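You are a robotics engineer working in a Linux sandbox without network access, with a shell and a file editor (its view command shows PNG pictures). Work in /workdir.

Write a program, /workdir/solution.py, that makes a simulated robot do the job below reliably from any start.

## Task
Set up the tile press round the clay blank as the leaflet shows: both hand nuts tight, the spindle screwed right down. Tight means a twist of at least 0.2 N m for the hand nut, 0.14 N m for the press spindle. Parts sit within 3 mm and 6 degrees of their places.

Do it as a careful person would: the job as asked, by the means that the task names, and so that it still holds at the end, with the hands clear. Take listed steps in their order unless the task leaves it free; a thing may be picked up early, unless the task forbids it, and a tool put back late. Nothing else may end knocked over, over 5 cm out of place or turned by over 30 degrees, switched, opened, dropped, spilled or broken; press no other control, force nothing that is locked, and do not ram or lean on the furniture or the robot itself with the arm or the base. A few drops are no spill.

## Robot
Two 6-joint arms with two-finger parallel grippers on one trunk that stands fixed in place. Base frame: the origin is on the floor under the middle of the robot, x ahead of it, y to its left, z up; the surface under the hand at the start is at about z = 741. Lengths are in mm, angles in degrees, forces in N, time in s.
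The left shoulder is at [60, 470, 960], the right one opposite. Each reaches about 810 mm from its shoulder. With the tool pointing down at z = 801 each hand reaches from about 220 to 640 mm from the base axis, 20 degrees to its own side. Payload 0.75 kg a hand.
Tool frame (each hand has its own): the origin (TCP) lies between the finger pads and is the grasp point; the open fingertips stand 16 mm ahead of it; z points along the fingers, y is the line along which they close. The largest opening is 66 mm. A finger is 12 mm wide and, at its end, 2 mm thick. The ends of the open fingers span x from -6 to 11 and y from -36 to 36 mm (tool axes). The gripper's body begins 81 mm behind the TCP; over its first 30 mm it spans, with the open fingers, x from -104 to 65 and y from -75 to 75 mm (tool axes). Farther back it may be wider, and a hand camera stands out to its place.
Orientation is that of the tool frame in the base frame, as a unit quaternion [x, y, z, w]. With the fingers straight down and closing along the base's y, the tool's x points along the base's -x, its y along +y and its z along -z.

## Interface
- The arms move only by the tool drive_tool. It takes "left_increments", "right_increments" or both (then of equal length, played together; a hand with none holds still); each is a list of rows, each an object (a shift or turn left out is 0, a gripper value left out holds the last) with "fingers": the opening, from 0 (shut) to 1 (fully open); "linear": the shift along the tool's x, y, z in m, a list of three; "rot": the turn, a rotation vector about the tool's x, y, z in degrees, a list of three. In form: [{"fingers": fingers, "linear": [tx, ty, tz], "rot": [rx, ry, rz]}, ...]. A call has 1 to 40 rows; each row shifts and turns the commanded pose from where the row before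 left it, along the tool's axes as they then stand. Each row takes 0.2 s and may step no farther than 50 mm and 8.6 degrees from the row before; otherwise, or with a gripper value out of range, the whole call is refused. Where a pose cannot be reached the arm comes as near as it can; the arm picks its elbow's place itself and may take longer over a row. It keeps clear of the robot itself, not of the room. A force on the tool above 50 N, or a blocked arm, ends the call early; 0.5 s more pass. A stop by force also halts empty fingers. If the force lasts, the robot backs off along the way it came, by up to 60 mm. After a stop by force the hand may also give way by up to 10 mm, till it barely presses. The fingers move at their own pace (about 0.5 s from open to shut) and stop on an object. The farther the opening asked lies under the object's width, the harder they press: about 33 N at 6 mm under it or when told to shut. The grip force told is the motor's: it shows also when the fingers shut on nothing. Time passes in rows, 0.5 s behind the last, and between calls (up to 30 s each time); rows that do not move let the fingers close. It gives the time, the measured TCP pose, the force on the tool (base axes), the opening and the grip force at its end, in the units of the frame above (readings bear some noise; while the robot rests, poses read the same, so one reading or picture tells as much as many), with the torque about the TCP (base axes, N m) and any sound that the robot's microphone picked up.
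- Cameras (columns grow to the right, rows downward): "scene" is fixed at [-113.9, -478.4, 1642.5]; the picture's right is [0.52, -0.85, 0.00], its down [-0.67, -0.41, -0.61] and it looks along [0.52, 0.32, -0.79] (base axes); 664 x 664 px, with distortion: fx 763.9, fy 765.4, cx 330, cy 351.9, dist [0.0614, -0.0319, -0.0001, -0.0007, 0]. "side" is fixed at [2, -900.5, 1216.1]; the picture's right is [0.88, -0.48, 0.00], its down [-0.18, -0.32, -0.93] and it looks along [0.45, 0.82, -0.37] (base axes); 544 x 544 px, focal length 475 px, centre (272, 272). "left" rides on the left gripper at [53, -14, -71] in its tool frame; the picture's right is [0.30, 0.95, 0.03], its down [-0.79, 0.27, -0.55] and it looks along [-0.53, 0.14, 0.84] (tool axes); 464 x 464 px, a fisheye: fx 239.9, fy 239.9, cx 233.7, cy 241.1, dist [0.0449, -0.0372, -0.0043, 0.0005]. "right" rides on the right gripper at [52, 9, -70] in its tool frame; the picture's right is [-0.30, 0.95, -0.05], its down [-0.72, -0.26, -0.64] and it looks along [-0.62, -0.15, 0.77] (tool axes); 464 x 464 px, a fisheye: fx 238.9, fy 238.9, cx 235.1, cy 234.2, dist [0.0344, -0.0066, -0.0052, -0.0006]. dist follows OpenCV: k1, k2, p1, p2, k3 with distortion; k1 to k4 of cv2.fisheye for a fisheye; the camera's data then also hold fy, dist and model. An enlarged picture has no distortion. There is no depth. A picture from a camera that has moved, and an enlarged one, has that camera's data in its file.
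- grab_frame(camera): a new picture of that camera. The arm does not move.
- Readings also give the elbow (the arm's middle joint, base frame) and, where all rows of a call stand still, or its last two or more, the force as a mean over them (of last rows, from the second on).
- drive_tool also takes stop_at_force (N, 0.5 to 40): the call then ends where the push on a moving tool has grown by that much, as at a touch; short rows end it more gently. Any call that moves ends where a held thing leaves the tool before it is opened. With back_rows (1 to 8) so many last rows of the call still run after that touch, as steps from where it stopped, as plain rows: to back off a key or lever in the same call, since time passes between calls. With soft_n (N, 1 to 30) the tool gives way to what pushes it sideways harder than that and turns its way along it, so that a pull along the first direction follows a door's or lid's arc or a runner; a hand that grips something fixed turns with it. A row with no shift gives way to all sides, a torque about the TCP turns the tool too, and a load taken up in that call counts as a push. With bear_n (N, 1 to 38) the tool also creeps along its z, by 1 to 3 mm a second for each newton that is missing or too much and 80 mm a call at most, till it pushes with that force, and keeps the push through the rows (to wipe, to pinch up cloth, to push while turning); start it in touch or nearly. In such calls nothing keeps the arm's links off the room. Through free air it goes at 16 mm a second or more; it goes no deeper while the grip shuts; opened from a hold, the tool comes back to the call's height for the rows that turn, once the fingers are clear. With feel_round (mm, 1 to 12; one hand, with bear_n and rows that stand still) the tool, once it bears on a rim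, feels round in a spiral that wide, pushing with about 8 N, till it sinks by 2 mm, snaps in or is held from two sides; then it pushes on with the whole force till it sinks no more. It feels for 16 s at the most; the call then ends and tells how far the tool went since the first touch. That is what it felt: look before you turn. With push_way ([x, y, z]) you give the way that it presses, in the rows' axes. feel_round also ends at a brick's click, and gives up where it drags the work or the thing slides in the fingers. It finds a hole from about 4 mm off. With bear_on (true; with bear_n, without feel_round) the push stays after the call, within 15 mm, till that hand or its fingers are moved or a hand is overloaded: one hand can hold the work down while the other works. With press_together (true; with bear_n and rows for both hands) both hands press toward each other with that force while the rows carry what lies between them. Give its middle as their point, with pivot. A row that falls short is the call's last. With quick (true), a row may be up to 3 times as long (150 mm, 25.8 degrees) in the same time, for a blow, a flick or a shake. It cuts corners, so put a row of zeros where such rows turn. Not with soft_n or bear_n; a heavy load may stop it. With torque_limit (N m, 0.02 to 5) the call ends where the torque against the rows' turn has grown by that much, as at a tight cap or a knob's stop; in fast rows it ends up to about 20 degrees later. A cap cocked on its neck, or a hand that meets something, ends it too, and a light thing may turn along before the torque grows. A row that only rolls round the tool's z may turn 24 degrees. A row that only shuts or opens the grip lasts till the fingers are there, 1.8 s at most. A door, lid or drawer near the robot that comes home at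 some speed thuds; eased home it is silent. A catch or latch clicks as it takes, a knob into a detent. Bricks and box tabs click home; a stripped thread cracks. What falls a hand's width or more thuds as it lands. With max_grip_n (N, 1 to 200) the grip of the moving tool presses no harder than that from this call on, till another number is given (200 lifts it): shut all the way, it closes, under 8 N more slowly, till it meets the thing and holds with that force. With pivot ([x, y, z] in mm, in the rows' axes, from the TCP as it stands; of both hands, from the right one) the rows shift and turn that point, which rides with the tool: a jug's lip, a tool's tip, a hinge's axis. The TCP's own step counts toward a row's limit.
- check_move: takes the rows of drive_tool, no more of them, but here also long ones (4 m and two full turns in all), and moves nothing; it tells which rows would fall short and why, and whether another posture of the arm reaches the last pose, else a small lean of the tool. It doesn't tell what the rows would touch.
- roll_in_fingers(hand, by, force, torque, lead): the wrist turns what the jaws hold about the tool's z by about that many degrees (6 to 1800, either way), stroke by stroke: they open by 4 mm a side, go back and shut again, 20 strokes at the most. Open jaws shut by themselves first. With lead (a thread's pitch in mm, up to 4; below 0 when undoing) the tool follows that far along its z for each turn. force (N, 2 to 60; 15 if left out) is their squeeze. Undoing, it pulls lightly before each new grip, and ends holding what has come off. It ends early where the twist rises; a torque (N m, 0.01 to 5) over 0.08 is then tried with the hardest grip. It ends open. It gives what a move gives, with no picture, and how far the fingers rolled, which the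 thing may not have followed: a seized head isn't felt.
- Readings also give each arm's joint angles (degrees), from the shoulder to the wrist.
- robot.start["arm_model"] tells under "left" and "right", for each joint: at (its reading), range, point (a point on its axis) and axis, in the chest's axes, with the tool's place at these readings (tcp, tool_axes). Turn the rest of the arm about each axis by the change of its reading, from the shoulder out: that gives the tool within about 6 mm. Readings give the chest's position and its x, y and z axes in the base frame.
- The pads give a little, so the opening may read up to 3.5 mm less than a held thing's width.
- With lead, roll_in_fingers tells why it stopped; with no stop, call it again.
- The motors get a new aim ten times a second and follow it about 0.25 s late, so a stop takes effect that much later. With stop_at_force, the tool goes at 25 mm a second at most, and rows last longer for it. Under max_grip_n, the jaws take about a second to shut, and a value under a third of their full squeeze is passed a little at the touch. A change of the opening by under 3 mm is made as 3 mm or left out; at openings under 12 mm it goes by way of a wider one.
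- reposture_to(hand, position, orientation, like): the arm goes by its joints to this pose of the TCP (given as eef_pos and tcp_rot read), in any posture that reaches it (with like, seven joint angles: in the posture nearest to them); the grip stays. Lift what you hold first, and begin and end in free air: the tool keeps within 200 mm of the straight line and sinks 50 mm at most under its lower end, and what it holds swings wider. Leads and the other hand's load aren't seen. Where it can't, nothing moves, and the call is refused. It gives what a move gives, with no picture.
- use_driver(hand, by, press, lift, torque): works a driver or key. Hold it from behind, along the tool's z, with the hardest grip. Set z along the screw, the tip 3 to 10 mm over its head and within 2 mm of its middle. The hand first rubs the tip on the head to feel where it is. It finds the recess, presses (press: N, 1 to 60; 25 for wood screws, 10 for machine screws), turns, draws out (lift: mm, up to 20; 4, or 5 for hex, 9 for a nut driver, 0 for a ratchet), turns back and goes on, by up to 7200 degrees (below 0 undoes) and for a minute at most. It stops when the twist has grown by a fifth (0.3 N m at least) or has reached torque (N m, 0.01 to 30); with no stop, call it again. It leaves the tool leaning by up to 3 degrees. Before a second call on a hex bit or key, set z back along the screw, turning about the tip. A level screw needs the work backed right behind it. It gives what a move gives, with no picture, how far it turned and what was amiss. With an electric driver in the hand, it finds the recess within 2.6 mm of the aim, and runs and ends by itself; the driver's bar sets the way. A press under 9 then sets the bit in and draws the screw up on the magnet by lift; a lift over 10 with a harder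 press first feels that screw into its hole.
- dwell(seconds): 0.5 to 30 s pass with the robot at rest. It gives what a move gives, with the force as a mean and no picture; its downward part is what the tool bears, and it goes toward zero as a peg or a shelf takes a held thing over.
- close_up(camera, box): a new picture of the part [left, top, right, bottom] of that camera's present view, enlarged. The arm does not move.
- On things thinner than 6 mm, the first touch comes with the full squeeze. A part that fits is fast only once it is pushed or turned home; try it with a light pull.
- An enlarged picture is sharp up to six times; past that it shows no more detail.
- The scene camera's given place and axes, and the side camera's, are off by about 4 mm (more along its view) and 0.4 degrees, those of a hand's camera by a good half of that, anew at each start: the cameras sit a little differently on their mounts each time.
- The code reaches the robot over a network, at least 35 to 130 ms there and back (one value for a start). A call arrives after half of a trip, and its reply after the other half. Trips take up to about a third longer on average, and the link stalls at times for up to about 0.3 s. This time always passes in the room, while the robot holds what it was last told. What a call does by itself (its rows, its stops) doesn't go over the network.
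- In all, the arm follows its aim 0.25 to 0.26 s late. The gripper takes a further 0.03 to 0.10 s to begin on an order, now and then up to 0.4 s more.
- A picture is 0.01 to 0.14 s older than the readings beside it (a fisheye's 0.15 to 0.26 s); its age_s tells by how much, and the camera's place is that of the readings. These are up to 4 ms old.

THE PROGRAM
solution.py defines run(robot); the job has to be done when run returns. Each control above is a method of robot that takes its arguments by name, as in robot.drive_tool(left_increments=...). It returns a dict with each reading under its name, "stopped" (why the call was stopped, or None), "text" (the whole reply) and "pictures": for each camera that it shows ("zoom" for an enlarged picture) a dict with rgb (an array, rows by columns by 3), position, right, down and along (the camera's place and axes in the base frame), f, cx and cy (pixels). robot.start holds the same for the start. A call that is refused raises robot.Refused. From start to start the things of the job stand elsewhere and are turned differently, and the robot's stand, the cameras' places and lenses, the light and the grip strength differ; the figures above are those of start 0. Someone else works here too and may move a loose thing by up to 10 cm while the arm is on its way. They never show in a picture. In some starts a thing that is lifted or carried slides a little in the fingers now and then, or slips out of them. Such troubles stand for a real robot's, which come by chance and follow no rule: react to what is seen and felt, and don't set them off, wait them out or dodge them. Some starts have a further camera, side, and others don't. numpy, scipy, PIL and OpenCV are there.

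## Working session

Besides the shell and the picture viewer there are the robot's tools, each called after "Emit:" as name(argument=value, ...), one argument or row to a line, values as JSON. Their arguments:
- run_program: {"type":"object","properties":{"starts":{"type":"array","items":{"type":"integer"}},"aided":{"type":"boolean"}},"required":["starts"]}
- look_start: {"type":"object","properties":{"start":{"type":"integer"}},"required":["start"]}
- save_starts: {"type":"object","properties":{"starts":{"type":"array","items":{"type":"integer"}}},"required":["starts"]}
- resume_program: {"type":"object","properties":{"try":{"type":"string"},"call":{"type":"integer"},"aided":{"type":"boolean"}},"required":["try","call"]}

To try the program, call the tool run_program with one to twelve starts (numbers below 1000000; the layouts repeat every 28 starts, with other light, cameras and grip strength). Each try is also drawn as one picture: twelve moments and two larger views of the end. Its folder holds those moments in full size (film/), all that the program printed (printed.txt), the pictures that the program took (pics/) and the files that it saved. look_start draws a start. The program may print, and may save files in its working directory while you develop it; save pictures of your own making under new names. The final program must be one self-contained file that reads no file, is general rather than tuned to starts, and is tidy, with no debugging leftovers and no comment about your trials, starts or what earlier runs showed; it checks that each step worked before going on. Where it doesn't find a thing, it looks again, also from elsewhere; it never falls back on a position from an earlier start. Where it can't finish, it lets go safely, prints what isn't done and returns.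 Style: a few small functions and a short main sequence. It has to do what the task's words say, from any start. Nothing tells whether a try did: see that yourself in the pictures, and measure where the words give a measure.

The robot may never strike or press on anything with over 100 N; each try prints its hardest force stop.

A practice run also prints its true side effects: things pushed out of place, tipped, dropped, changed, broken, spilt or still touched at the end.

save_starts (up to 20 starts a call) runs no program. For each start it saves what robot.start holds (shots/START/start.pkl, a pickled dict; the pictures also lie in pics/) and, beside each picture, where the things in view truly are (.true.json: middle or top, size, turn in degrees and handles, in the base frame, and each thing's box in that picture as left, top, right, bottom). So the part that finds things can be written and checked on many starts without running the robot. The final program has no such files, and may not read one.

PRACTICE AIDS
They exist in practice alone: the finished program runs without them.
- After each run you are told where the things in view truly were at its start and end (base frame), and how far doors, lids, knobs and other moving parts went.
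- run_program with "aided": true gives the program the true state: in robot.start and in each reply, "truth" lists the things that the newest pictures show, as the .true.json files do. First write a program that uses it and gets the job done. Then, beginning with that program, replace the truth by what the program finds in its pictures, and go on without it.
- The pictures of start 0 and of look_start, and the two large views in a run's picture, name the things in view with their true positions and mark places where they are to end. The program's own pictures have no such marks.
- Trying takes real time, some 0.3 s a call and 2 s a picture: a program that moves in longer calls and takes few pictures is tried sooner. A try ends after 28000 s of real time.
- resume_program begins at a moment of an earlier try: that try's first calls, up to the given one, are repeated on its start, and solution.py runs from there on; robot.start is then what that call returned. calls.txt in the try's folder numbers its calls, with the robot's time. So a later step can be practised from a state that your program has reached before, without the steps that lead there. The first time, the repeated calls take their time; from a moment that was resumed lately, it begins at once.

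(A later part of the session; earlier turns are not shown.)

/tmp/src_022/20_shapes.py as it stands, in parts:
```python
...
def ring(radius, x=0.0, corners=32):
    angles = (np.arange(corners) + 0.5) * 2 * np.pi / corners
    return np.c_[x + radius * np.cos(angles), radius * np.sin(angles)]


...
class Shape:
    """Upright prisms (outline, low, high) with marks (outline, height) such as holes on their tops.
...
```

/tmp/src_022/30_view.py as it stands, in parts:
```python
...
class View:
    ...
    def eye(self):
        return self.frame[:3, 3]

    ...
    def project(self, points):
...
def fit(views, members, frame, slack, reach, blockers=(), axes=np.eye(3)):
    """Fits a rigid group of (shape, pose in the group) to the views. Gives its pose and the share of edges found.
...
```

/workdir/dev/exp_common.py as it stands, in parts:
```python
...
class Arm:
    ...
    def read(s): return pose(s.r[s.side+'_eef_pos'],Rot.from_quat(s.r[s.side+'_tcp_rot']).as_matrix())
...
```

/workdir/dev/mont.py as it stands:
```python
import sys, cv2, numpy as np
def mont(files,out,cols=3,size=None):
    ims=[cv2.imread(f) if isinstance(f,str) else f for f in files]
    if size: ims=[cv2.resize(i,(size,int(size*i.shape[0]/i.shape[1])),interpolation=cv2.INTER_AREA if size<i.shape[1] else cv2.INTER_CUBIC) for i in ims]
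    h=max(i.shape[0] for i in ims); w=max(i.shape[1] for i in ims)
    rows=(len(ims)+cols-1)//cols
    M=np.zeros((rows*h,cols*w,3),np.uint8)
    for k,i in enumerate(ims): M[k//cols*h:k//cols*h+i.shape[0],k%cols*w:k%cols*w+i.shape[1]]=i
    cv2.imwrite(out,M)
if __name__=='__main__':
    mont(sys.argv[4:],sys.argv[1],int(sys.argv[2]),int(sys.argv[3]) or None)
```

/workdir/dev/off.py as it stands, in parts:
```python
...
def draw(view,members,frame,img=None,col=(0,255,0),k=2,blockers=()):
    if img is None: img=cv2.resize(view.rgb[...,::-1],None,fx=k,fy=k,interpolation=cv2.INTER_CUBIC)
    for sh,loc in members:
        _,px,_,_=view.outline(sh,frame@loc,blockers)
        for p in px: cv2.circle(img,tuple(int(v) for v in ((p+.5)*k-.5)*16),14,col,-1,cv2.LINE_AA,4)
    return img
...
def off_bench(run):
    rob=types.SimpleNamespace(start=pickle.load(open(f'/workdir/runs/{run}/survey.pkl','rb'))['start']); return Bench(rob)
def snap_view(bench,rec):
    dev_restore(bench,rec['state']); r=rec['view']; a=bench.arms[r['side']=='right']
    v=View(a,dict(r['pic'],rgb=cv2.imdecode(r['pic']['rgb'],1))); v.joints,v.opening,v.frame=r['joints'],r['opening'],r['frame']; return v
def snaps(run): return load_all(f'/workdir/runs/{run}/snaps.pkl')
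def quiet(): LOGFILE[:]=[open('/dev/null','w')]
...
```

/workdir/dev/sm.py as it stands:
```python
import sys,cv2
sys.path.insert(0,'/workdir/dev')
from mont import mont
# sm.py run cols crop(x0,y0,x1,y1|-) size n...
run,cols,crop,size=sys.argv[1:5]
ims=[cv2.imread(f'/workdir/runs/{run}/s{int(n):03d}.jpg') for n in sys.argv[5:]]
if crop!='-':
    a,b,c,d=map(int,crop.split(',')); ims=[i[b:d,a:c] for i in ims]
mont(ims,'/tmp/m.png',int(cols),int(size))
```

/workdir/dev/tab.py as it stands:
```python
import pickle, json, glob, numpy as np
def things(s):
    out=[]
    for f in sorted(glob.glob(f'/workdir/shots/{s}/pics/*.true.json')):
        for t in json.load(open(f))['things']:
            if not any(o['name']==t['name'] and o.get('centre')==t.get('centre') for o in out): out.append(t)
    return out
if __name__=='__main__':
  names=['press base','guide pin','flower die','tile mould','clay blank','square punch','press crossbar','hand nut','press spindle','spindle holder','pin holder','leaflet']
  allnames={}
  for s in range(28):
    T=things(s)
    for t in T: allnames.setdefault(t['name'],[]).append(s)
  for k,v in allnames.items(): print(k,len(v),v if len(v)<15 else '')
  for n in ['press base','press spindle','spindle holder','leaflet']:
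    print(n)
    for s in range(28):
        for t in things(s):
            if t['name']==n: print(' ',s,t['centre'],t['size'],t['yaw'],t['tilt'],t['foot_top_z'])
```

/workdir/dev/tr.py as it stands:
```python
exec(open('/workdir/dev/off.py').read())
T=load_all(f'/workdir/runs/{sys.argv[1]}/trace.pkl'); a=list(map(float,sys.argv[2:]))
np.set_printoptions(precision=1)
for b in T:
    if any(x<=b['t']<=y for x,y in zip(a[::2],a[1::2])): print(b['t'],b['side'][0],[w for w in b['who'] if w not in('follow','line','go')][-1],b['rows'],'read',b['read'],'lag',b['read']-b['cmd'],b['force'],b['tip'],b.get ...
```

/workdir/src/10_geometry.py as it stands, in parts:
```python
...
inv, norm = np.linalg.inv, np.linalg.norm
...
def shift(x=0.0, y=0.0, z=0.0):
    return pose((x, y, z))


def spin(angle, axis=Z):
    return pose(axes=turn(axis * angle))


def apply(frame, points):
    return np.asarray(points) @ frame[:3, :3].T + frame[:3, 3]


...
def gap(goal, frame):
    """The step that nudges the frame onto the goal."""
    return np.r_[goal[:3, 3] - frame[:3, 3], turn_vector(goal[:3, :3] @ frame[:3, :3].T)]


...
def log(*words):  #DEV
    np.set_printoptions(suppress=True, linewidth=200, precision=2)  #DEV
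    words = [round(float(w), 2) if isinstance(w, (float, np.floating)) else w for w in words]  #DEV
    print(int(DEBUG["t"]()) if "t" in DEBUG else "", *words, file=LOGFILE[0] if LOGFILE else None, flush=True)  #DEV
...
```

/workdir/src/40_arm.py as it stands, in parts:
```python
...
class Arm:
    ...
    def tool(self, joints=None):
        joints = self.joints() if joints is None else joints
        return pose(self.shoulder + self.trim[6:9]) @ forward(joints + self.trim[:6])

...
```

```bash
cd /workdir && python3 dev/tr.py 025_start13 552 568 | cut -c1-260; python3 dev/tr.py 025_start13 756 800 | cut -c1-260;  grep -v '   snap' runs/025_start13/log.txt | sed -n '/^777/,/step 7/p' | cut -c1-220 | head -30
```

```text
552.8 r grip 1 read [ 49.9  39.7  97.2 -33.9  42.2 -76.5] lag [ 0.2 -0.5  0.4 -0.1  0.1 -0.1] [-2.3 -2.9  3.5] [ 425.3 -178.9  738.2] 
554.8 r rise 7 read [ 49.8  35.9  97.9 -31.5  45.1 -79.7] lag [ 0.1  1.6  0.2  0.  -0.5  0.2] [ 1.7  2.7 -5.1] [ 422.7 -181.4  764.4] 
559.6 r travel 13 read [  58.8   60.8   24.5   -7.5   70.3 -159.1] lag [ 0.1  0.6 -1.2 -0.3  1.4 -0. ] [-3.2 -2.7 -2.1] [439.9  89.5 883. ] 
562.7 r lower 4 read [  58.5   61.5   31.4   -7.4   63.4 -158.4] lag [-0.   4.3 -0.3  0.2 -0.5  0.4] [14.5 22.5 -5.3] [441.3  87.5 838.3] 
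759.8 r travel 12 read [ 59.2  57.   33.1 -10.5  61.2  22.9] lag [ 0.2  0.4 -0.9 -0.6  0.8  0.1] [-0.3 -1.  -1.5] [440.8  90.7 880.6] 
763.0 r lower 4 read [ 58.8  56.2  38.7 -10.8  56.7  24.2] lag [-0.   0.5 -0.6  0.1  0.6 -0.2] [2.2 4.  3.5] [441.6  85.9 858.5] 
764.8 r lower 6 read [ 58.9  55.7  39.9 -10.8  55.7  24. ] lag [-0.2 -0.   0.5  0.  -0.5 -0.4] [3.3 6.5 0.5] [441.   86.3 858.6] 
766.6 r lower 6 read [ 58.9  55.2  38.  -10.6  57.3  24.2] lag [-0.2 -0.5 -1.4  0.2  1.2 -0.1] [ 1.8  2.1 -1.2] [442.4  88.1 874.4] 
768.0 r lower 4 read [ 58.9  55.2  38.8 -10.6  56.4  24.1] lag [-0.3 -0.5 -0.5  0.3  0.3 -0.2] [ 1.6  2.2 -1.5] [441.9  88.5 870.3] 
769.5 r lower 4 read [ 59.1  55.1  38.6 -10.7  56.4  24.3] lag [-0.  -0.6 -0.7  0.1  0.3 -0. ] [ 0.1  0.6 -1.3] [440.6  90.2 872.4] 
771.0 r lower 4 read [ 58.9  55.3  38.8 -11.2  56.5  24.6] lag [ 0.1 -0.5 -0.6 -0.3  0.3  0.3] [-3.6 -7.  -3.2] [442.6  87.9 870.2] 
772.4 r lower 4 read [ 59.   55.3  39.3 -10.7  56.6  24.4] lag [-0.2 -0.4 -0.1  0.2  0.4  0. ] [-0.1  1.5 -1.4] [440.1  86.7 866. ] 
774.0 r lower 5 read [ 58.9  55.3  40.7 -11.   55.5  24.4] lag [-0.2 -0.4  1.3 -0.1 -0.7  0.1] [ 1.7  3.6 -2.7] [439.9  85.  858.3] 
775.8 r lower 6 read [ 59.   54.5  39.  -10.6  56.4  23.8] lag [-0.1 -1.2 -0.3  0.2  0.2 -0.5] [-0.3 -1.  -1.2] [441.1  89.5 877. ] 
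777.2 r lower 4 read [ 59.   55.4  38.  -10.7  57.2  24.2] lag [-0.1 -0.3 -1.3  0.1  1.  -0.2] [-1.4 -2.  -2.1] [441.5  88.8 872.6] 
781.7 r bear 19 read [ 59.   55.8  40.1 -11.3  53.7  24.7] lag [-0.1  0.1  1.1 -0.5 -2.8  0.4] [-1.5 -0.8  4.1] [443.3  92.  859.5] 
794.7 r grip 1 read [ 59.1  56.6  43.3 -12.   51.2  25.8] lag [-0.   0.  -0.1  0.   0.1  0. ] [-0.1 -0.5 -0.3] [439.8  86.6 832.2] 
796.6 r rise 6 read [ 59.2  54.2  38.8 -11.2  57.7  24.3] lag [-0.   1.3  0.6 -0.4 -0.3  0.5] [ 0.   2.1 -1.5] [439.9  86.7 880.6] 
799.4 l grip 1 read [ 11.6 -30.6 120.8  -1.   89.4   1.8] lag [-0.1  0.5 -0.2  0.2 -0.2  0.1] [ 0.2  0.5 -0.9] [ 255.4  502.4 1034.5] 
777    lower [-0.94 -0.66 -5.66 -0.14  0.13  0.15]
777 lined 27.5 [ 1.17 -0.04 39.15  0.04 -0.19 -0.15] [-1.4 -2.  -2.1]
781 felt {'seconds': np.float64(3.7151384615384617)} [ 4.68  1.56 26.    0.25 -1.27  0.25] [-1.5 -0.8  4.1] stops so far: 3
782 locate base 0.78 [-0.11 -0.51 -0.21 -0.01  0.03  0.06]
782 seen [ 5.    1.91 26.22  0.24 -1.3   0.19]
792 felt {'feel_round': 4} [-1.15 -0.23 -1.11 -0.4   0.01  0.02] [-2.3 -1.9  3.6] the right tool went : [-3.1, -4.9, -27.2] / stops so far: 3 / row 1 (right hand): SANK
793 locate base 0.57 [-0.24 -0.22 -0.27  0.05  0.02  0.2 ]
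793 seen [-0.81 -0.12 -0.84 -0.45  0.02 -0.18]
797 locate base 0.76 [-0.16  0.18 -0.23  0.23 -0.05 -0.28]
797 mounted crossbar 0.77 [ 0.16  0.23 -0.27  0.51  0.16 -0.01]
797 MARK step 7 nut
```

```bash
cd /workdir && grep -v '   snap' runs/025_start21/log.txt | sed -n '/step 9/,$p' | cut -c1-220 | head -40
```

```text
800 MARK step 9 spindle
800 plan spindle 1.49 now 0.98 direct 1.49 arm 1 goal [361.39 102.05 811.93] lean 48.03 25.06 w 44.61
816 locate spindle 0.46 [ 4.77 -2.43 -0.42  0.11 -0.07 -4.79]
817    lower [-4.62 -0.42 -3.6  -0.45  0.51  0.57]
819    lower [-0.68  1.02  0.91  0.33  0.08 -0.02]
820 locate spindle 0.39 [ 0.29 -0.01  0.36  0.02 -0.02  0.15]
822    lower [ 1.53 -0.01  2.53 -0.05 -0.32 -0.09]
823    lower [-0.2   0.31  0.93  0.21 -0.14  0.1 ]
824 locate spindle 0.38 [ 0.04  0.24 -0.31  0.05 -0.03  0.19]
824 pick spindle off [-0.3   0.17  0.77  0.21 -0.14  0.1 ]
826 gripped 43.2 44.61 29.8
829 hold spindle 0.35 [ 0.06 -0.13  0.06 -0.05  0.13  0.26] 0.45 [-14.4    0.23   9.15  -0.09 -14.69   0.15]
837 hold spindle 0.38 [ 0.07  0.04 -0.02  0.06 -0.06 -0.08] 0.4 [10.84 -0.15 -4.04 -0.04 15.03  0.06]
837 locate base 0.55 [ 0.39 -0.22  0.11  0.06  0.31 -0.35]
840    lower [14.8  31.15  0.84  0.03 -0.2   0.23]
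842    lower [16.41 29.3  -1.53 -0.09 -0.01  0.23]
842 TROUBLE the right arm does not get to [363. 103. 930.]
842    TRUTH press spindle [338.0, 70.0, 892.0] -116.0 16 [848.0, 936.0] {}
849 hold spindle 0.4 [-0.12  0.13 -0.02 -0.09 -0.08  0.14] 0.42 [-1.11  0.14 -0.03 -0.   -1.1   0.04]
851    lower [21.84 15.89 -8.21 -0.93  0.89 -0.07]
853    lower [22.76 18.3  -7.76 -1.01  1.02 -0.37]
862 hold spindle 0.44 [-0.09  0.12 -0.04 -0.09 -0.04  0.16] 0.42 [-0.31  0.21 -0.28 -0.15 -0.27  0.11]
864    lower [ 9.7  16.79 -9.77 -0.9  -0.59 -1.62]
865    lower [ 10.39  17.86 -10.77  -0.5   -0.51  -1.27]
882 search spindle 170 [73.05  0.54 73.55  0.14]
882 plan spindle 1.41 now 0.94 direct 1.41 arm 0 goal [362.2  101.76 812.03] lean 52.1 24.8 w 44.61
905 locate spindle 0.7 [-0.78  0.53 -3.08 -0.02 -0.   -0.16]
907    lower [-1.6   0.24 -0.89  0.19 -0.1  -0.14]
908 locate spindle 0.67 [ 0.28 -0.15 -0.68  0.02  0.01  0.06]
910    lower [-0.64 -0.41 -0.11 -0.22 -0.07 -0.08]
911 locate spindle 0.29 [-1.13  0.06  1.42  0.06  0.06 -0.41]
911 pick spindle off [-0.64 -0.26 -0.27 -0.22 -0.07 -0.08]
913 gripped 42.9 44.61 29.5
916 hold spindle 0.55 [-0.    0.21 -0.05  0.11  0.14 -0.44] 0.55 [ 0.65  0.3  -0.54 -0.04  0.93  0.08]
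924 hold spindle 0.57 [ 0.09  0.05 -0.04  0.04  0.01 -0.18] 0.57 [ 0.43  0.03 -0.46  0.04  0.19 -0.15]
924 locate base 0.75 [-0.64 -0.01 -0.08 -0.09 -0.26  0.19]
927    lower [-1.2   1.04 -0.17  0.13 -0.05 -0.15]
928    lower [ 0.64  0.7   0.45  0.11 -0.25  0.23]
930    lower [0.12 0.28 0.7  0.15 0.1  0.48]
930 lined 28.25 [-0.37  0.27 33.55  0.01  0.18 -0.48] [ 1.  -0.7  1.4]
```

```bash
cd /workdir && python3 dev/tr.py 025_start21 824 872 | cut -c1-260; python3 dev/sm.py 025_start21 3 - 400 $(grep -A1 '^8[2-6][0-9] \(hold\|locate base\)' runs/025_start21/log.txt | grep snap | awk '{print $3}' | head -6); ls runs/025_start21/film
```

```text
826.3 r grip 1 read [ 34.   60.5  61.6  51.1  17.7 111.4] lag [-0.1 -0.3  0.  -0.7  0.1  0.9] [-1.9 -0.7  1.6] [616.5 -44.4 753.2] 
828.3 r rise 7 read [ 34.   56.5  62.7  44.7  19.1 118.2] lag [-0.1  1.7 -0.3 -0.3 -0.5  0.4] [ 4.9  3.2 -4. ] [618.5 -44.9 786.5] 
836.3 r travel 30 read [63.3 54.9 22.9 -1.3 91.1 -8.1] lag [ 0.1 -0.5  0.4 -0.4  0.  -0.1] [-1.3 -3.1 -1.3] [342.8  67.8 931.5] 
840.0 r lower 7 read [62.7 56.1 24.3 -0.3 88.5 -7.7] lag [-0.1 -0.5  0.7  0.1 -0.3 -0.1] [-2.5 -6.4 -1.8] [348.1  70.7 911.9] 
842.0 r lower 7 read [62.9 56.6 22.9 -0.5 89.2 -7.4] lag [-0.1 -0.  -0.7 -0.1  0.4  0.2] [-1.6 -3.6  0.9] [346.4  72.6 914.2] 
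844.9 r rise 11 read [62.9 50.5 25.3 -0.6 93.3 -7.3] lag [-0.1  1.4  0.4 -0.2 -0.2 -0. ] [4.6 8.5 0.7] [337.4  55.5 962.3] 
848.9 r travel 16 read [ 37.8  70.   45.5  -9.7 125.1 -13.8] lag [ 0.1  0.4 -1.4  0.4  0.4 -0.7] [-4.  -4.6  1.6] [ 381.5 -262.1  777.5] 
851.9 r lower 6 read [ 37.9  68.8  48.8 -10.  122.5 -13.1] lag [ 0.1 -1.  -1.7 -0.1  0.9 -0.4] [ 4.1  4.1 14.5] [ 378.4 -265.9  772.2] 
853.7 r lower 6 read [ 37.9  68.1  50.3 -10.2 121.5 -13.2] lag [ 0.1 -1.7 -0.3 -0.4 -0.  -0.6] [ 3.2  2.1 20.5] [ 377.5 -268.3  771.8] 
856.5 r rise 11 read [ 37.8  62.9  54.1 -10.3 124.3 -13.2] lag [ 0.1  2.3  0.7  0.2 -0.8  0.8] [ 6.4  4.  -3. ] [ 372.5 -271.4  809.4] 
861.0 r travel 19 read [ 71.1  68.8  47.1 -56.6  97.4 -57.7] lag [ 0.5 -0.8  0.4 -0.7  1.   1.8] [ -7.5 -11.2   6.1] [393.9 -71.  787. ] 
864.3 r lower 7 read [ 70.8  68.1  50.  -55.7  93.8 -58.6] lag [ 0.5 -1.6 -0.5 -0.1 -0.5 -1.7] [-1.4  4.7 15.9] [395.4 -71.6 773.8] 
865.9 r lower 5 read [ 70.8  68.2  49.8 -55.7  94.4 -58.8] lag [ 0.5 -1.5 -0.8 -0.1  0.1 -1.9] [-2.3  4.7 24.9] [394.7 -72.6 774.8] 
866.8 r grip 1 read [ 70.8  68.3  49.7 -55.7  94.4 -58.8] lag [ 0.3 -0.9 -0.5 -0.1  0.1 -1. ] [-2.5  0.9 25.5] [394.8 -72.6 774.8] 
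871.4 r rise 20 read [ 69.6  53.9  52.2 -57.6 102.5 -71.2] lag [-1.1  3.2  1.2  0.2 -0.4 -0.2] [-0.2  0.1 -2.3] [401.6 -82.7 908.3] 
00_0s.png
01_31s.png
02_72s.png
03_129s.png
04_185s.png
05_236s.png
06_338s.png
07_423s.png
08_583s.png
09_720s.png
10_939s.png
11_1041s.png
```

View /tmp/m.png

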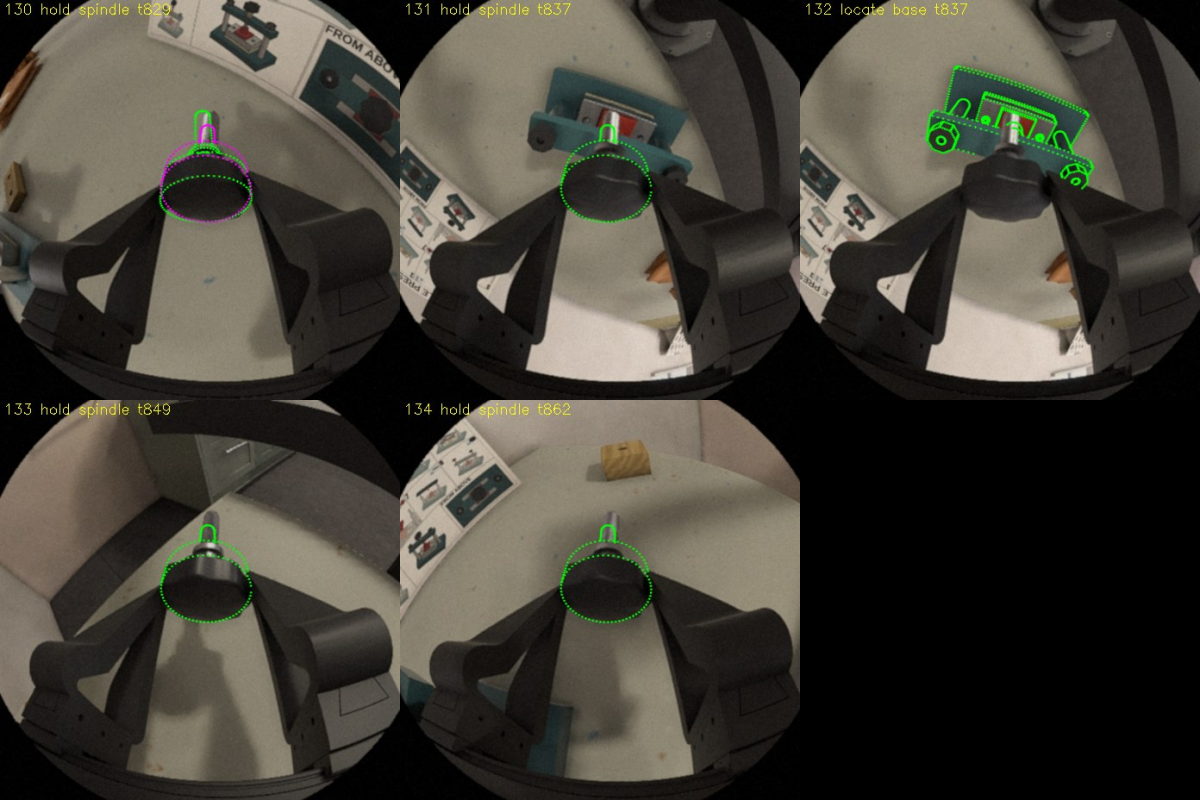

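```bash
cd /workdir && cat dev/off.py; ls dev; for d in runs/0*; do n=$(grep -c 'hold spindle' $d/log.txt 2>/dev/null); [ "${n:-0}" -gt 0 ] && [ -f $d/snaps.pkl ] && echo -n "$d:$n "; done; du -sh runs; df -h /workdir | tail -1
```

```text
import sys,glob,pickle,time,types,os
sys.path.insert(0,'/workdir/dev')
from mont import mont
from tab import things
for f in sorted(glob.glob('/workdir/src/*.py')): exec(compile(open(f).read(),f,'exec'))
np.set_printoptions(suppress=True,precision=2,linewidth=200)
SV=[1,4,5,7,9,14,18,26]
def load_survey(s,path=None):
    d=pickle.load(open(path or f'/workdir/runs/010_start{s}/survey.pkl','rb'))
    rob=types.SimpleNamespace(start=d['start']); arms={k:Arm(rob,k) for k in('left','right')}; views=[]
    for r in d['views']:
        a=arms[r['side']]; v=View(a,r['pic']); v.joints,v.opening=r['joints'],r['opening']; v.frame=a.tool(v.joints)@a.mount; views.append(v)
    return list(arms.values()),views,d['start']
def draw(view,members,frame,img=None,col=(0,255,0),k=2,blockers=()):
    if img is None: img=cv2.resize(view.rgb[...,::-1],None,fx=k,fy=k,interpolation=cv2.INTER_CUBIC)
    for sh,loc in members:
        _,px,_,_=view.outline(sh,frame@loc,blockers)
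        for p in px: cv2.circle(img,tuple(int(v) for v in ((p+.5)*k-.5)*16),14,col,-1,cv2.LINE_AA,4)
    return img
def calibrated(s,path=None):
    arms,views,st=load_survey(s,path); c=f'/tmp/cal_{(path or str(s)).replace("/","_")}.pkl'
    wide=[v for v in views if v.fisheye is not None]
    if not os.path.exists(c):
        for a in arms: calibrate_camera([v for v in views if v.arm is a and v.fisheye is None][0])
        for v in wide: v.frame=v.arm.tool(v.joints)@v.arm.mount
        tz=calibrate_arms(arms,wide); pickle.dump(([(a.trim,a.bracket) for a in arms],tz,np.median(abs(DEBUG['miss']))),open(c,'wb'))
    cal,tz,DEBUG['med']=pickle.load(open(c,'rb'))
    for a,(t,b) in zip(arms,cal): a.trim,a.bracket=t,b
    for v in wide: v.frame=v.arm.tool(v.joints)@v.arm.mount
    return arms,wide,st,tz
ALLSV=sorted(glob.glob('/workdir/runs/*/survey.pkl'))
def startof(p): return int(p.split('start')[1].split('/')[0])
exec(open('/workdir/dev/hooks.py').read())
def show_trace(run,t0,t1):
    T=load_all(f'/workdir/runs/{run}/trace.pkl'); f=lambda v:' '.join(f'{x:5.2f}' for x in v)
    for a,b in zip(T,T[1:]):
        if t0<=b['t']<=t1: print(f"{b['t']:.0f}",[w for w in b['who'] if w not in('follow','line')][-1][:6].ljust(6),b['rows'],'dcmd',f((b['cmd']-a['cmd'])[:5]),'| lag',f((b['read']-b['cmd'])[:5]),'| dtip',' '.join(f'{x:4.1f}' for x in b['tip']-a['tip']))
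def off_bench(run):
    rob=types.SimpleNamespace(start=pickle.load(open(f'/workdir/runs/{run}/survey.pkl','rb'))['start']); return Bench(rob)
def snap_view(bench,rec):
    dev_restore(bench,rec['state']); r=rec['view']; a=bench.arms[r['side']=='right']
    v=View(a,dict(r['pic'],rgb=cv2.imdecode(r['pic']['rgb'],1))); v.joints,v.opening,v.frame=r['joints'],r['opening'],r['frame']; return v
def snaps(run): return load_all(f'/workdir/runs/{run}/snaps.pkl')
def quiet(): LOGFILE[:]=[open('/dev/null','w')]
def search_case(run,k):
    r=load_all(f'/workdir/runs/{run}/searches.pkl')[k]; b=off_bench(run); dev_restore(b,r['state']); views=[]
    for q in r['views']:
        v=View(b.arms[q['side']=='right'],q['pic']); v.joints,v.opening,v.frame=q['joints'],q['opening'],q['frame']; views.append(v)
    return b,b.parts[r['part']],views,r['truth']
build.sh
exp_common.py
hooks.py
maps.py
models.py
mont.py
off.py
plot.py
sm.py
st.py
st2.py
st3.py
st4.py
sub.py
t_cal.py
t_det.py
t_model.py
t_model2.py
t_plan.py
t_rep.py
tab.py
tr.py
x_drag.py
x_drop.py
x_fric.py
x_guard.py
x_ins.py
x_nut.py
x_rep.py
x_spin.py
x_survey.py
runs/019_start1:2 runs/020_start1:4 runs/022_start0:4 runs/022_start2:5 runs/022_start26:4 runs/022_start4:4 runs/022_start7:6 runs/022_start9:3 runs/025_start1:4 runs/025_start10:4 runs/025_start13:4 runs/025_start21:6 runs/025_start8:4 2.7G	runs
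/dev/vda        252G  4.7G   77G   6% /
```

```bash
cd /workdir && cat > dev/t_sp.py <<'E'
exec(open('/workdir/dev/off.py').read()); quiet()
def cases(kind):
    c=f'/tmp/hold_{kind}.pkl'
    if not os.path.exists(c):
        out=[]
        for d in sorted(glob.glob('/workdir/runs/0*/snaps.pkl')):
            run=d.split('/')[-2]
            if int(run[:3])<22: continue
            out+=[(run,r) for r in snaps(run) if r['tag']=='hold '+kind]
        pickle.dump(out,open(c,'wb'))
    for run,r in pickle.load(open(c,'rb')):
        b=off_bench(run); v=snap_view(b,r); yield run,r['n'],b,v
if __name__=='__main__':
    ims=[]; last=None
    for run,n,b,v in cases('spindle'):
        if run==last: continue
        last=run; a=v.arm
        print(run,n,gap(a.hold@shift(z=71*b.scale),spin(180,Y)))
        c=v.project(apply(v.tool@a.hold,[0,0,45]))[0]
        for k in (0,1):
            im=draw(v,a.load.alone if k else [],v.tool@a.hold,k=3); x,y=int(c[0]*3),int(c[1]*3)
            im=np.uint8(255*(im/255.)**.6)
            ims.append(cv2.getRectSubPix(im,(330,440),(x,y)))
    cv2.imwrite('/tmp/m.png',np.vstack([np.hstack(ims[i:i+6]) for i in range(0,18,6)]))
E
python3 dev/t_sp.py
```

```text
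022_start0 167 [   2.58    0.01   11.54 -121.37    0.19  132.75]
022_start2 126 [   2.64    0.03   13.09 -129.62  -17.06  108.51]
022_start26 169 [  2.01   0.01  13.1   -8.38  64.76 -12.92]
022_start4 132 [ 4.27  0.04 16.44 28.02 65.96 39.02]
022_start7 160 [  2.9    0.03  16.87 -22.62  55.98 -41.87]
022_start9 153 [   2.7    -0.02   11.68  109.25    0.38 -142.48]
025_start1 118 [ 2.34  0.01 13.22  0.18 74.99 -0.24]
025_start10 155 [  3.08   0.03  13.09 -89.25 -10.97 140.33]
025_start13 172 [   1.62   -0.01   13.3    87.62  -22.83 -126.02]
025_start21 130 [ 3.    0.01 12.74  0.1  25.25 -0.04]
025_start8 158 [   2.68    0.02   13.24 -108.94    1.09  142.61]
```

View /tmp/m.png

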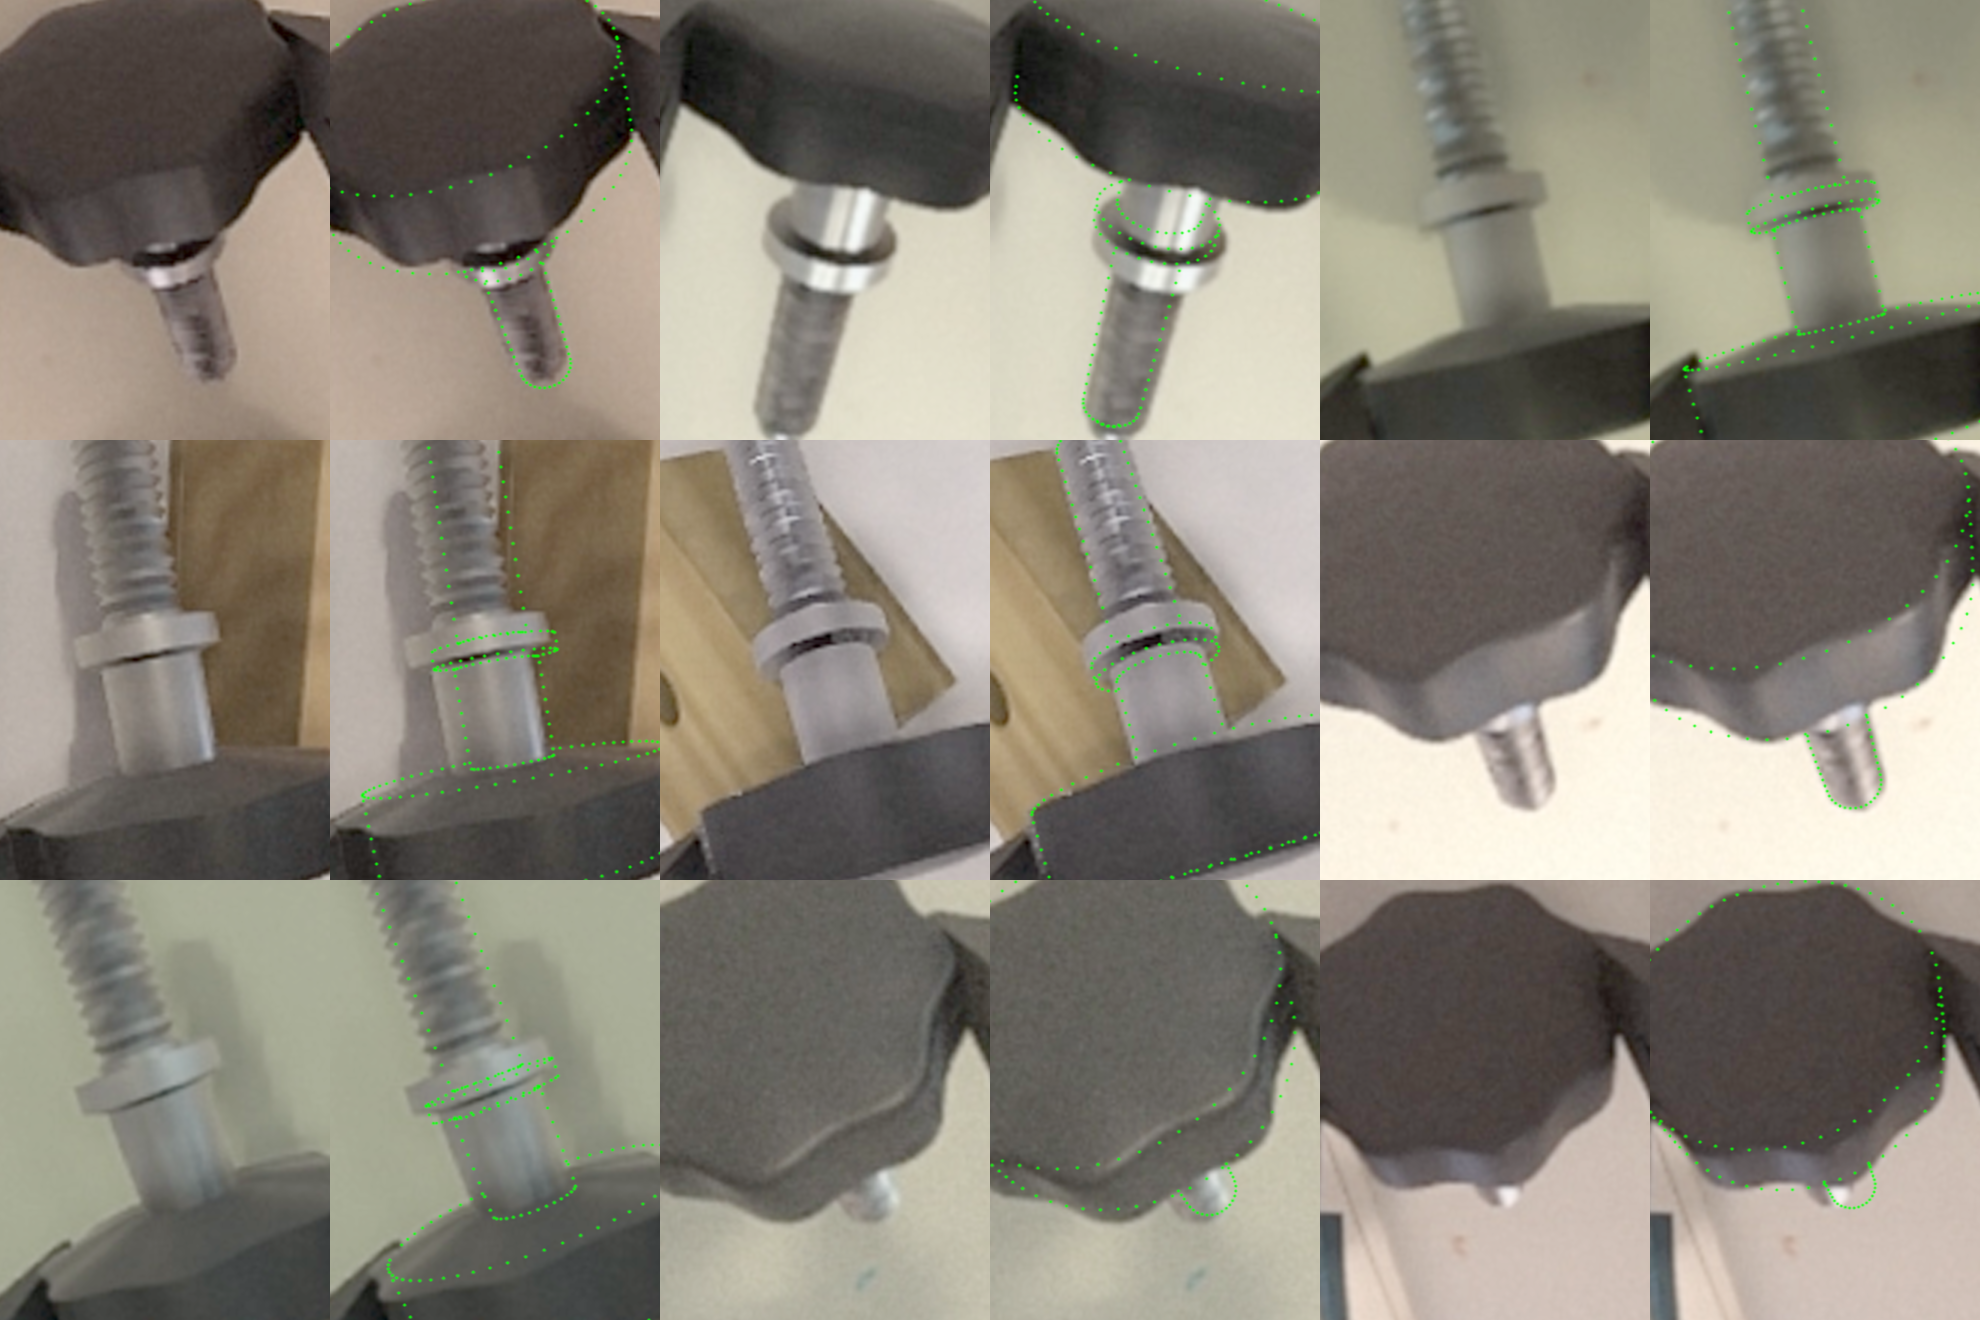

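```bash
cd /workdir && python3 - <<'E'
import json,glob
for f in sorted(glob.glob('shots/*/pics/*scene*.true.json'))[:8]:
    d=json.load(open(f)); d=d if isinstance(d,list) else d.get('things',d)
    b=[t for t in d if 'press base' in t['name']]; s=[t for t in d if t['name']=='press spindle']
    if b and s: print(b[0]['size'],s[0]['size'],s[0].get('tilt'),[round(x/ (max(b[0]['size'])/200),1) for x in s[0]['size']])
E
cat > dev/t_sp2.py <<'E'
__name__='x'; exec(open('/workdir/dev/t_sp.py').read())
C=list(cases('spindle')); print(len(C))
P=dict(z0=0,r0=3,z1=3,r1=5.5,z2=42.5,r2=9.8,z3=46.5,r3=7,z4=64,r4=24.3,z5=79)
def shape(P,s):
    g=types.SimpleNamespace(**P)
    return Shape(s,[(ring(g.r0, corners=16), g.z0, g.z1), (ring(g.r1), g.z1, g.z2), (ring(g.r2), g.z2, g.z3), (ring(g.r3), g.z3, g.z4), (ring(g.r4), g.z4, g.z5)])
def total(P,frames,upd=False):
    sh={}; t=[]
    for i,(run,n,b,v) in enumerate(C):
        if run not in sh: sh[run]=shape(P,b.scale)
        c=shift(z=71*b.scale)
        f,s=fit([v],[(sh[run],inv(c))],frames[i]@c,(1.5,1,1.5,1.5,2,1.5),1.0 if not upd else 3,axes=v.tool[:3,:3]); t.append(s)
        if upd: frames[i]=f@inv(c)
    return np.mean(t)
keep=[];last=None
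for c in C:
    # first picture after a pick only (prior is trustworthy)
    L=open(f'/workdir/runs/{c[0]}/log.txt').read().split('\n'); k=[i for i,l in enumerate(L) if l.endswith(f'snap {c[1]}')][0]
    if 'gripped' in L[k-2]: keep.append(c)
C=keep; print(len(C))
frames=[v.tool@v.arm.hold for *_,v in C]
for step in (1.2,.8,.5,.3):
    print(total(P,frames,True)); best=total(P,frames)
    for k in P:
        for d in (step,-step):
            for _ in range(3):
                Q=P|{k:P[k]+d*(.4 if k[0]=='r' else 1)}; s=total(Q,frames)
                if s>best: P,best=Q,s
                else: break
    print(round(best,3),{k:round(v,1) for k,v in P.items()},flush=True)
ims=[]
for (run,n,b,v),f in zip(C,frames):
    c=v.project(apply(f,[0,0,40]))[0]; k=2.2 if v.fisheye is None else 3
    im=draw(v,[(shape(P,b.scale),np.eye(4))],f,k=k); im=np.uint8(255*(im/255.)**.6); ims.append(cv2.getRectSubPix(im,(330,520),(int(c[0]*k),int(c[1]*k))))
    print(run,n,gap(inv(v.tool)@f@shift(z=68),v.arm.hold@shift(z=68)))
cv2.imwrite('/tmp/m.png',np.vstack([np.hstack(ims[i:i+6]) for i in range(0,12,6)]))
E
time python3 dev/t_sp2.py
```

```text
[187.0, 94.0, 117.0] [45.0, 45.0, 74.0] 73 [48.1, 48.1, 79.1]
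[188.0, 94.0, 118.0] [45.0, 45.0, 75.0] 73 [47.9, 47.9, 79.8]
[197.0, 99.0, 123.0] [47.0, 47.0, 78.0] 73 [47.7, 47.7, 79.2]
[193.0, 97.0, 121.0] [46.0, 46.0, 77.0] 73 [47.7, 47.7, 79.8]
[196.0, 98.0, 122.0] [47.0, 47.0, 78.0] 73 [48.0, 48.0, 79.6]
[186.0, 93.0, 117.0] [45.0, 45.0, 74.0] 73 [48.4, 48.4, 79.6]
[193.0, 97.0, 121.0] [46.0, 46.0, 77.0] 73 [47.7, 47.7, 79.8]
[198.0, 99.0, 124.0] [48.0, 48.0, 79.0] 73 [48.5, 48.5, 79.8]
48
23
0.5316279914151042
0.565 {'z0': 2.4, 'r0': 4.4, 'z1': 5.4, 'r1': 5.5, 'z2': 41.3, 'r2': 9.3, 'z3': 46.5, 'r3': 7, 'z4': 65.2, 'r4': 24.3, 'z5': 79}
0.5731570865037356
0.577 {'z0': 2.4, 'r0': 4.1, 'z1': 5.4, 'r1': 5.5, 'z2': 41.3, 'r2': 9.6, 'z3': 46.5, 'r3': 7.3, 'z4': 65.2, 'r4': 24.6, 'z5': 78.2}
0.5824652031307648
0.588 {'z0': 2.9, 'r0': 4.3, 'z1': 5.4, 'r1': 5.7, 'z2': 41.3, 'r2': 9.2, 'z3': 46.5, 'r3': 6.7, 'z4': 64.7, 'r4': 24.6, 'z5': 78.2}
0.5899920257445157
0.591 {'z0': 2.9, 'r0': 4.3, 'z1': 5.7, 'r1': 5.7, 'z2': 41.3, 'r2': 9.2, 'z3': 46.2, 'r3': 6.5, 'z4': 64.7, 'r4': 24.7, 'z5': 78.2}
022_start0 167 [ 0.52 -0.38  0.92 -0.19 -0.72  0.15]
022_start0 173 [ 2.09 -0.78 -3.7  -1.31  1.3   0.67]
022_start2 126 [ 2.73  0.12 -4.91 -0.12 -1.34  0.48]
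022_start2 132 [ 0.13 -0.22 -1.18 -1.07  1.29  0.72]
022_start26 169 [-0.91 -0.52  1.13 -0.14  1.18  0.24]
022_start26 175 [-0.61  0.    0.53  0.22  0.   -0.13]
022_start4 132 [ 0.08 -0.93  0.26  0.51 -1.72 -1.43]
022_start4 140 [ 0.04 -0.55 -0.55 -0.61  1.32  0.57]
022_start7 160 [ 1.54  0.02 -3.53 -0.48  2.4   0.72]
022_start7 167 [ 0.35 -0.5  -0.28 -0.11 -1.52  0.16]
022_start7 173 [-0.27  0.17 -0.4   2.23  1.01 -0.96]
022_start9 153 [-0.29  0.47  0.43  0.07 -1.99 -0.24]
022_start9 158 [-0.07 -0.23  0.89 -0.54 -1.09 -0.21]
025_start1 118 [ 1.45 -0.34 -3.63  0.06  0.01  0.32]
025_start1 124 [ 0.1   0.33 -1.03  1.24  1.76 -0.81]
025_start10 155 [-0.29 -0.31 -0.5   0.97 -1.34  1.51]
025_start10 161 [-0.45  0.06  0.14  0.63  0.73 -0.05]
025_start13 172 [-0.65  0.    0.4   0.44  0.85  0.94]
025_start13 178 [-1.01  0.51 -1.2   0.23  1.19 -0.04]
025_start21 130 [-1.31 -0.61  0.81 -0.29  2.4   0.12]
025_start21 139 [-0.1   0.27 -1.05 -1.17  0.74  0.6 ]
025_start8 158 [ 0.35 -0.89 -0.46  0.   -1.49  0.31]
025_start8 164 [-0.68  0.4  -0.49  0.16  1.77  0.11]
real	1m44.773s
user	1m44.032s
sys	0m0.836s
```

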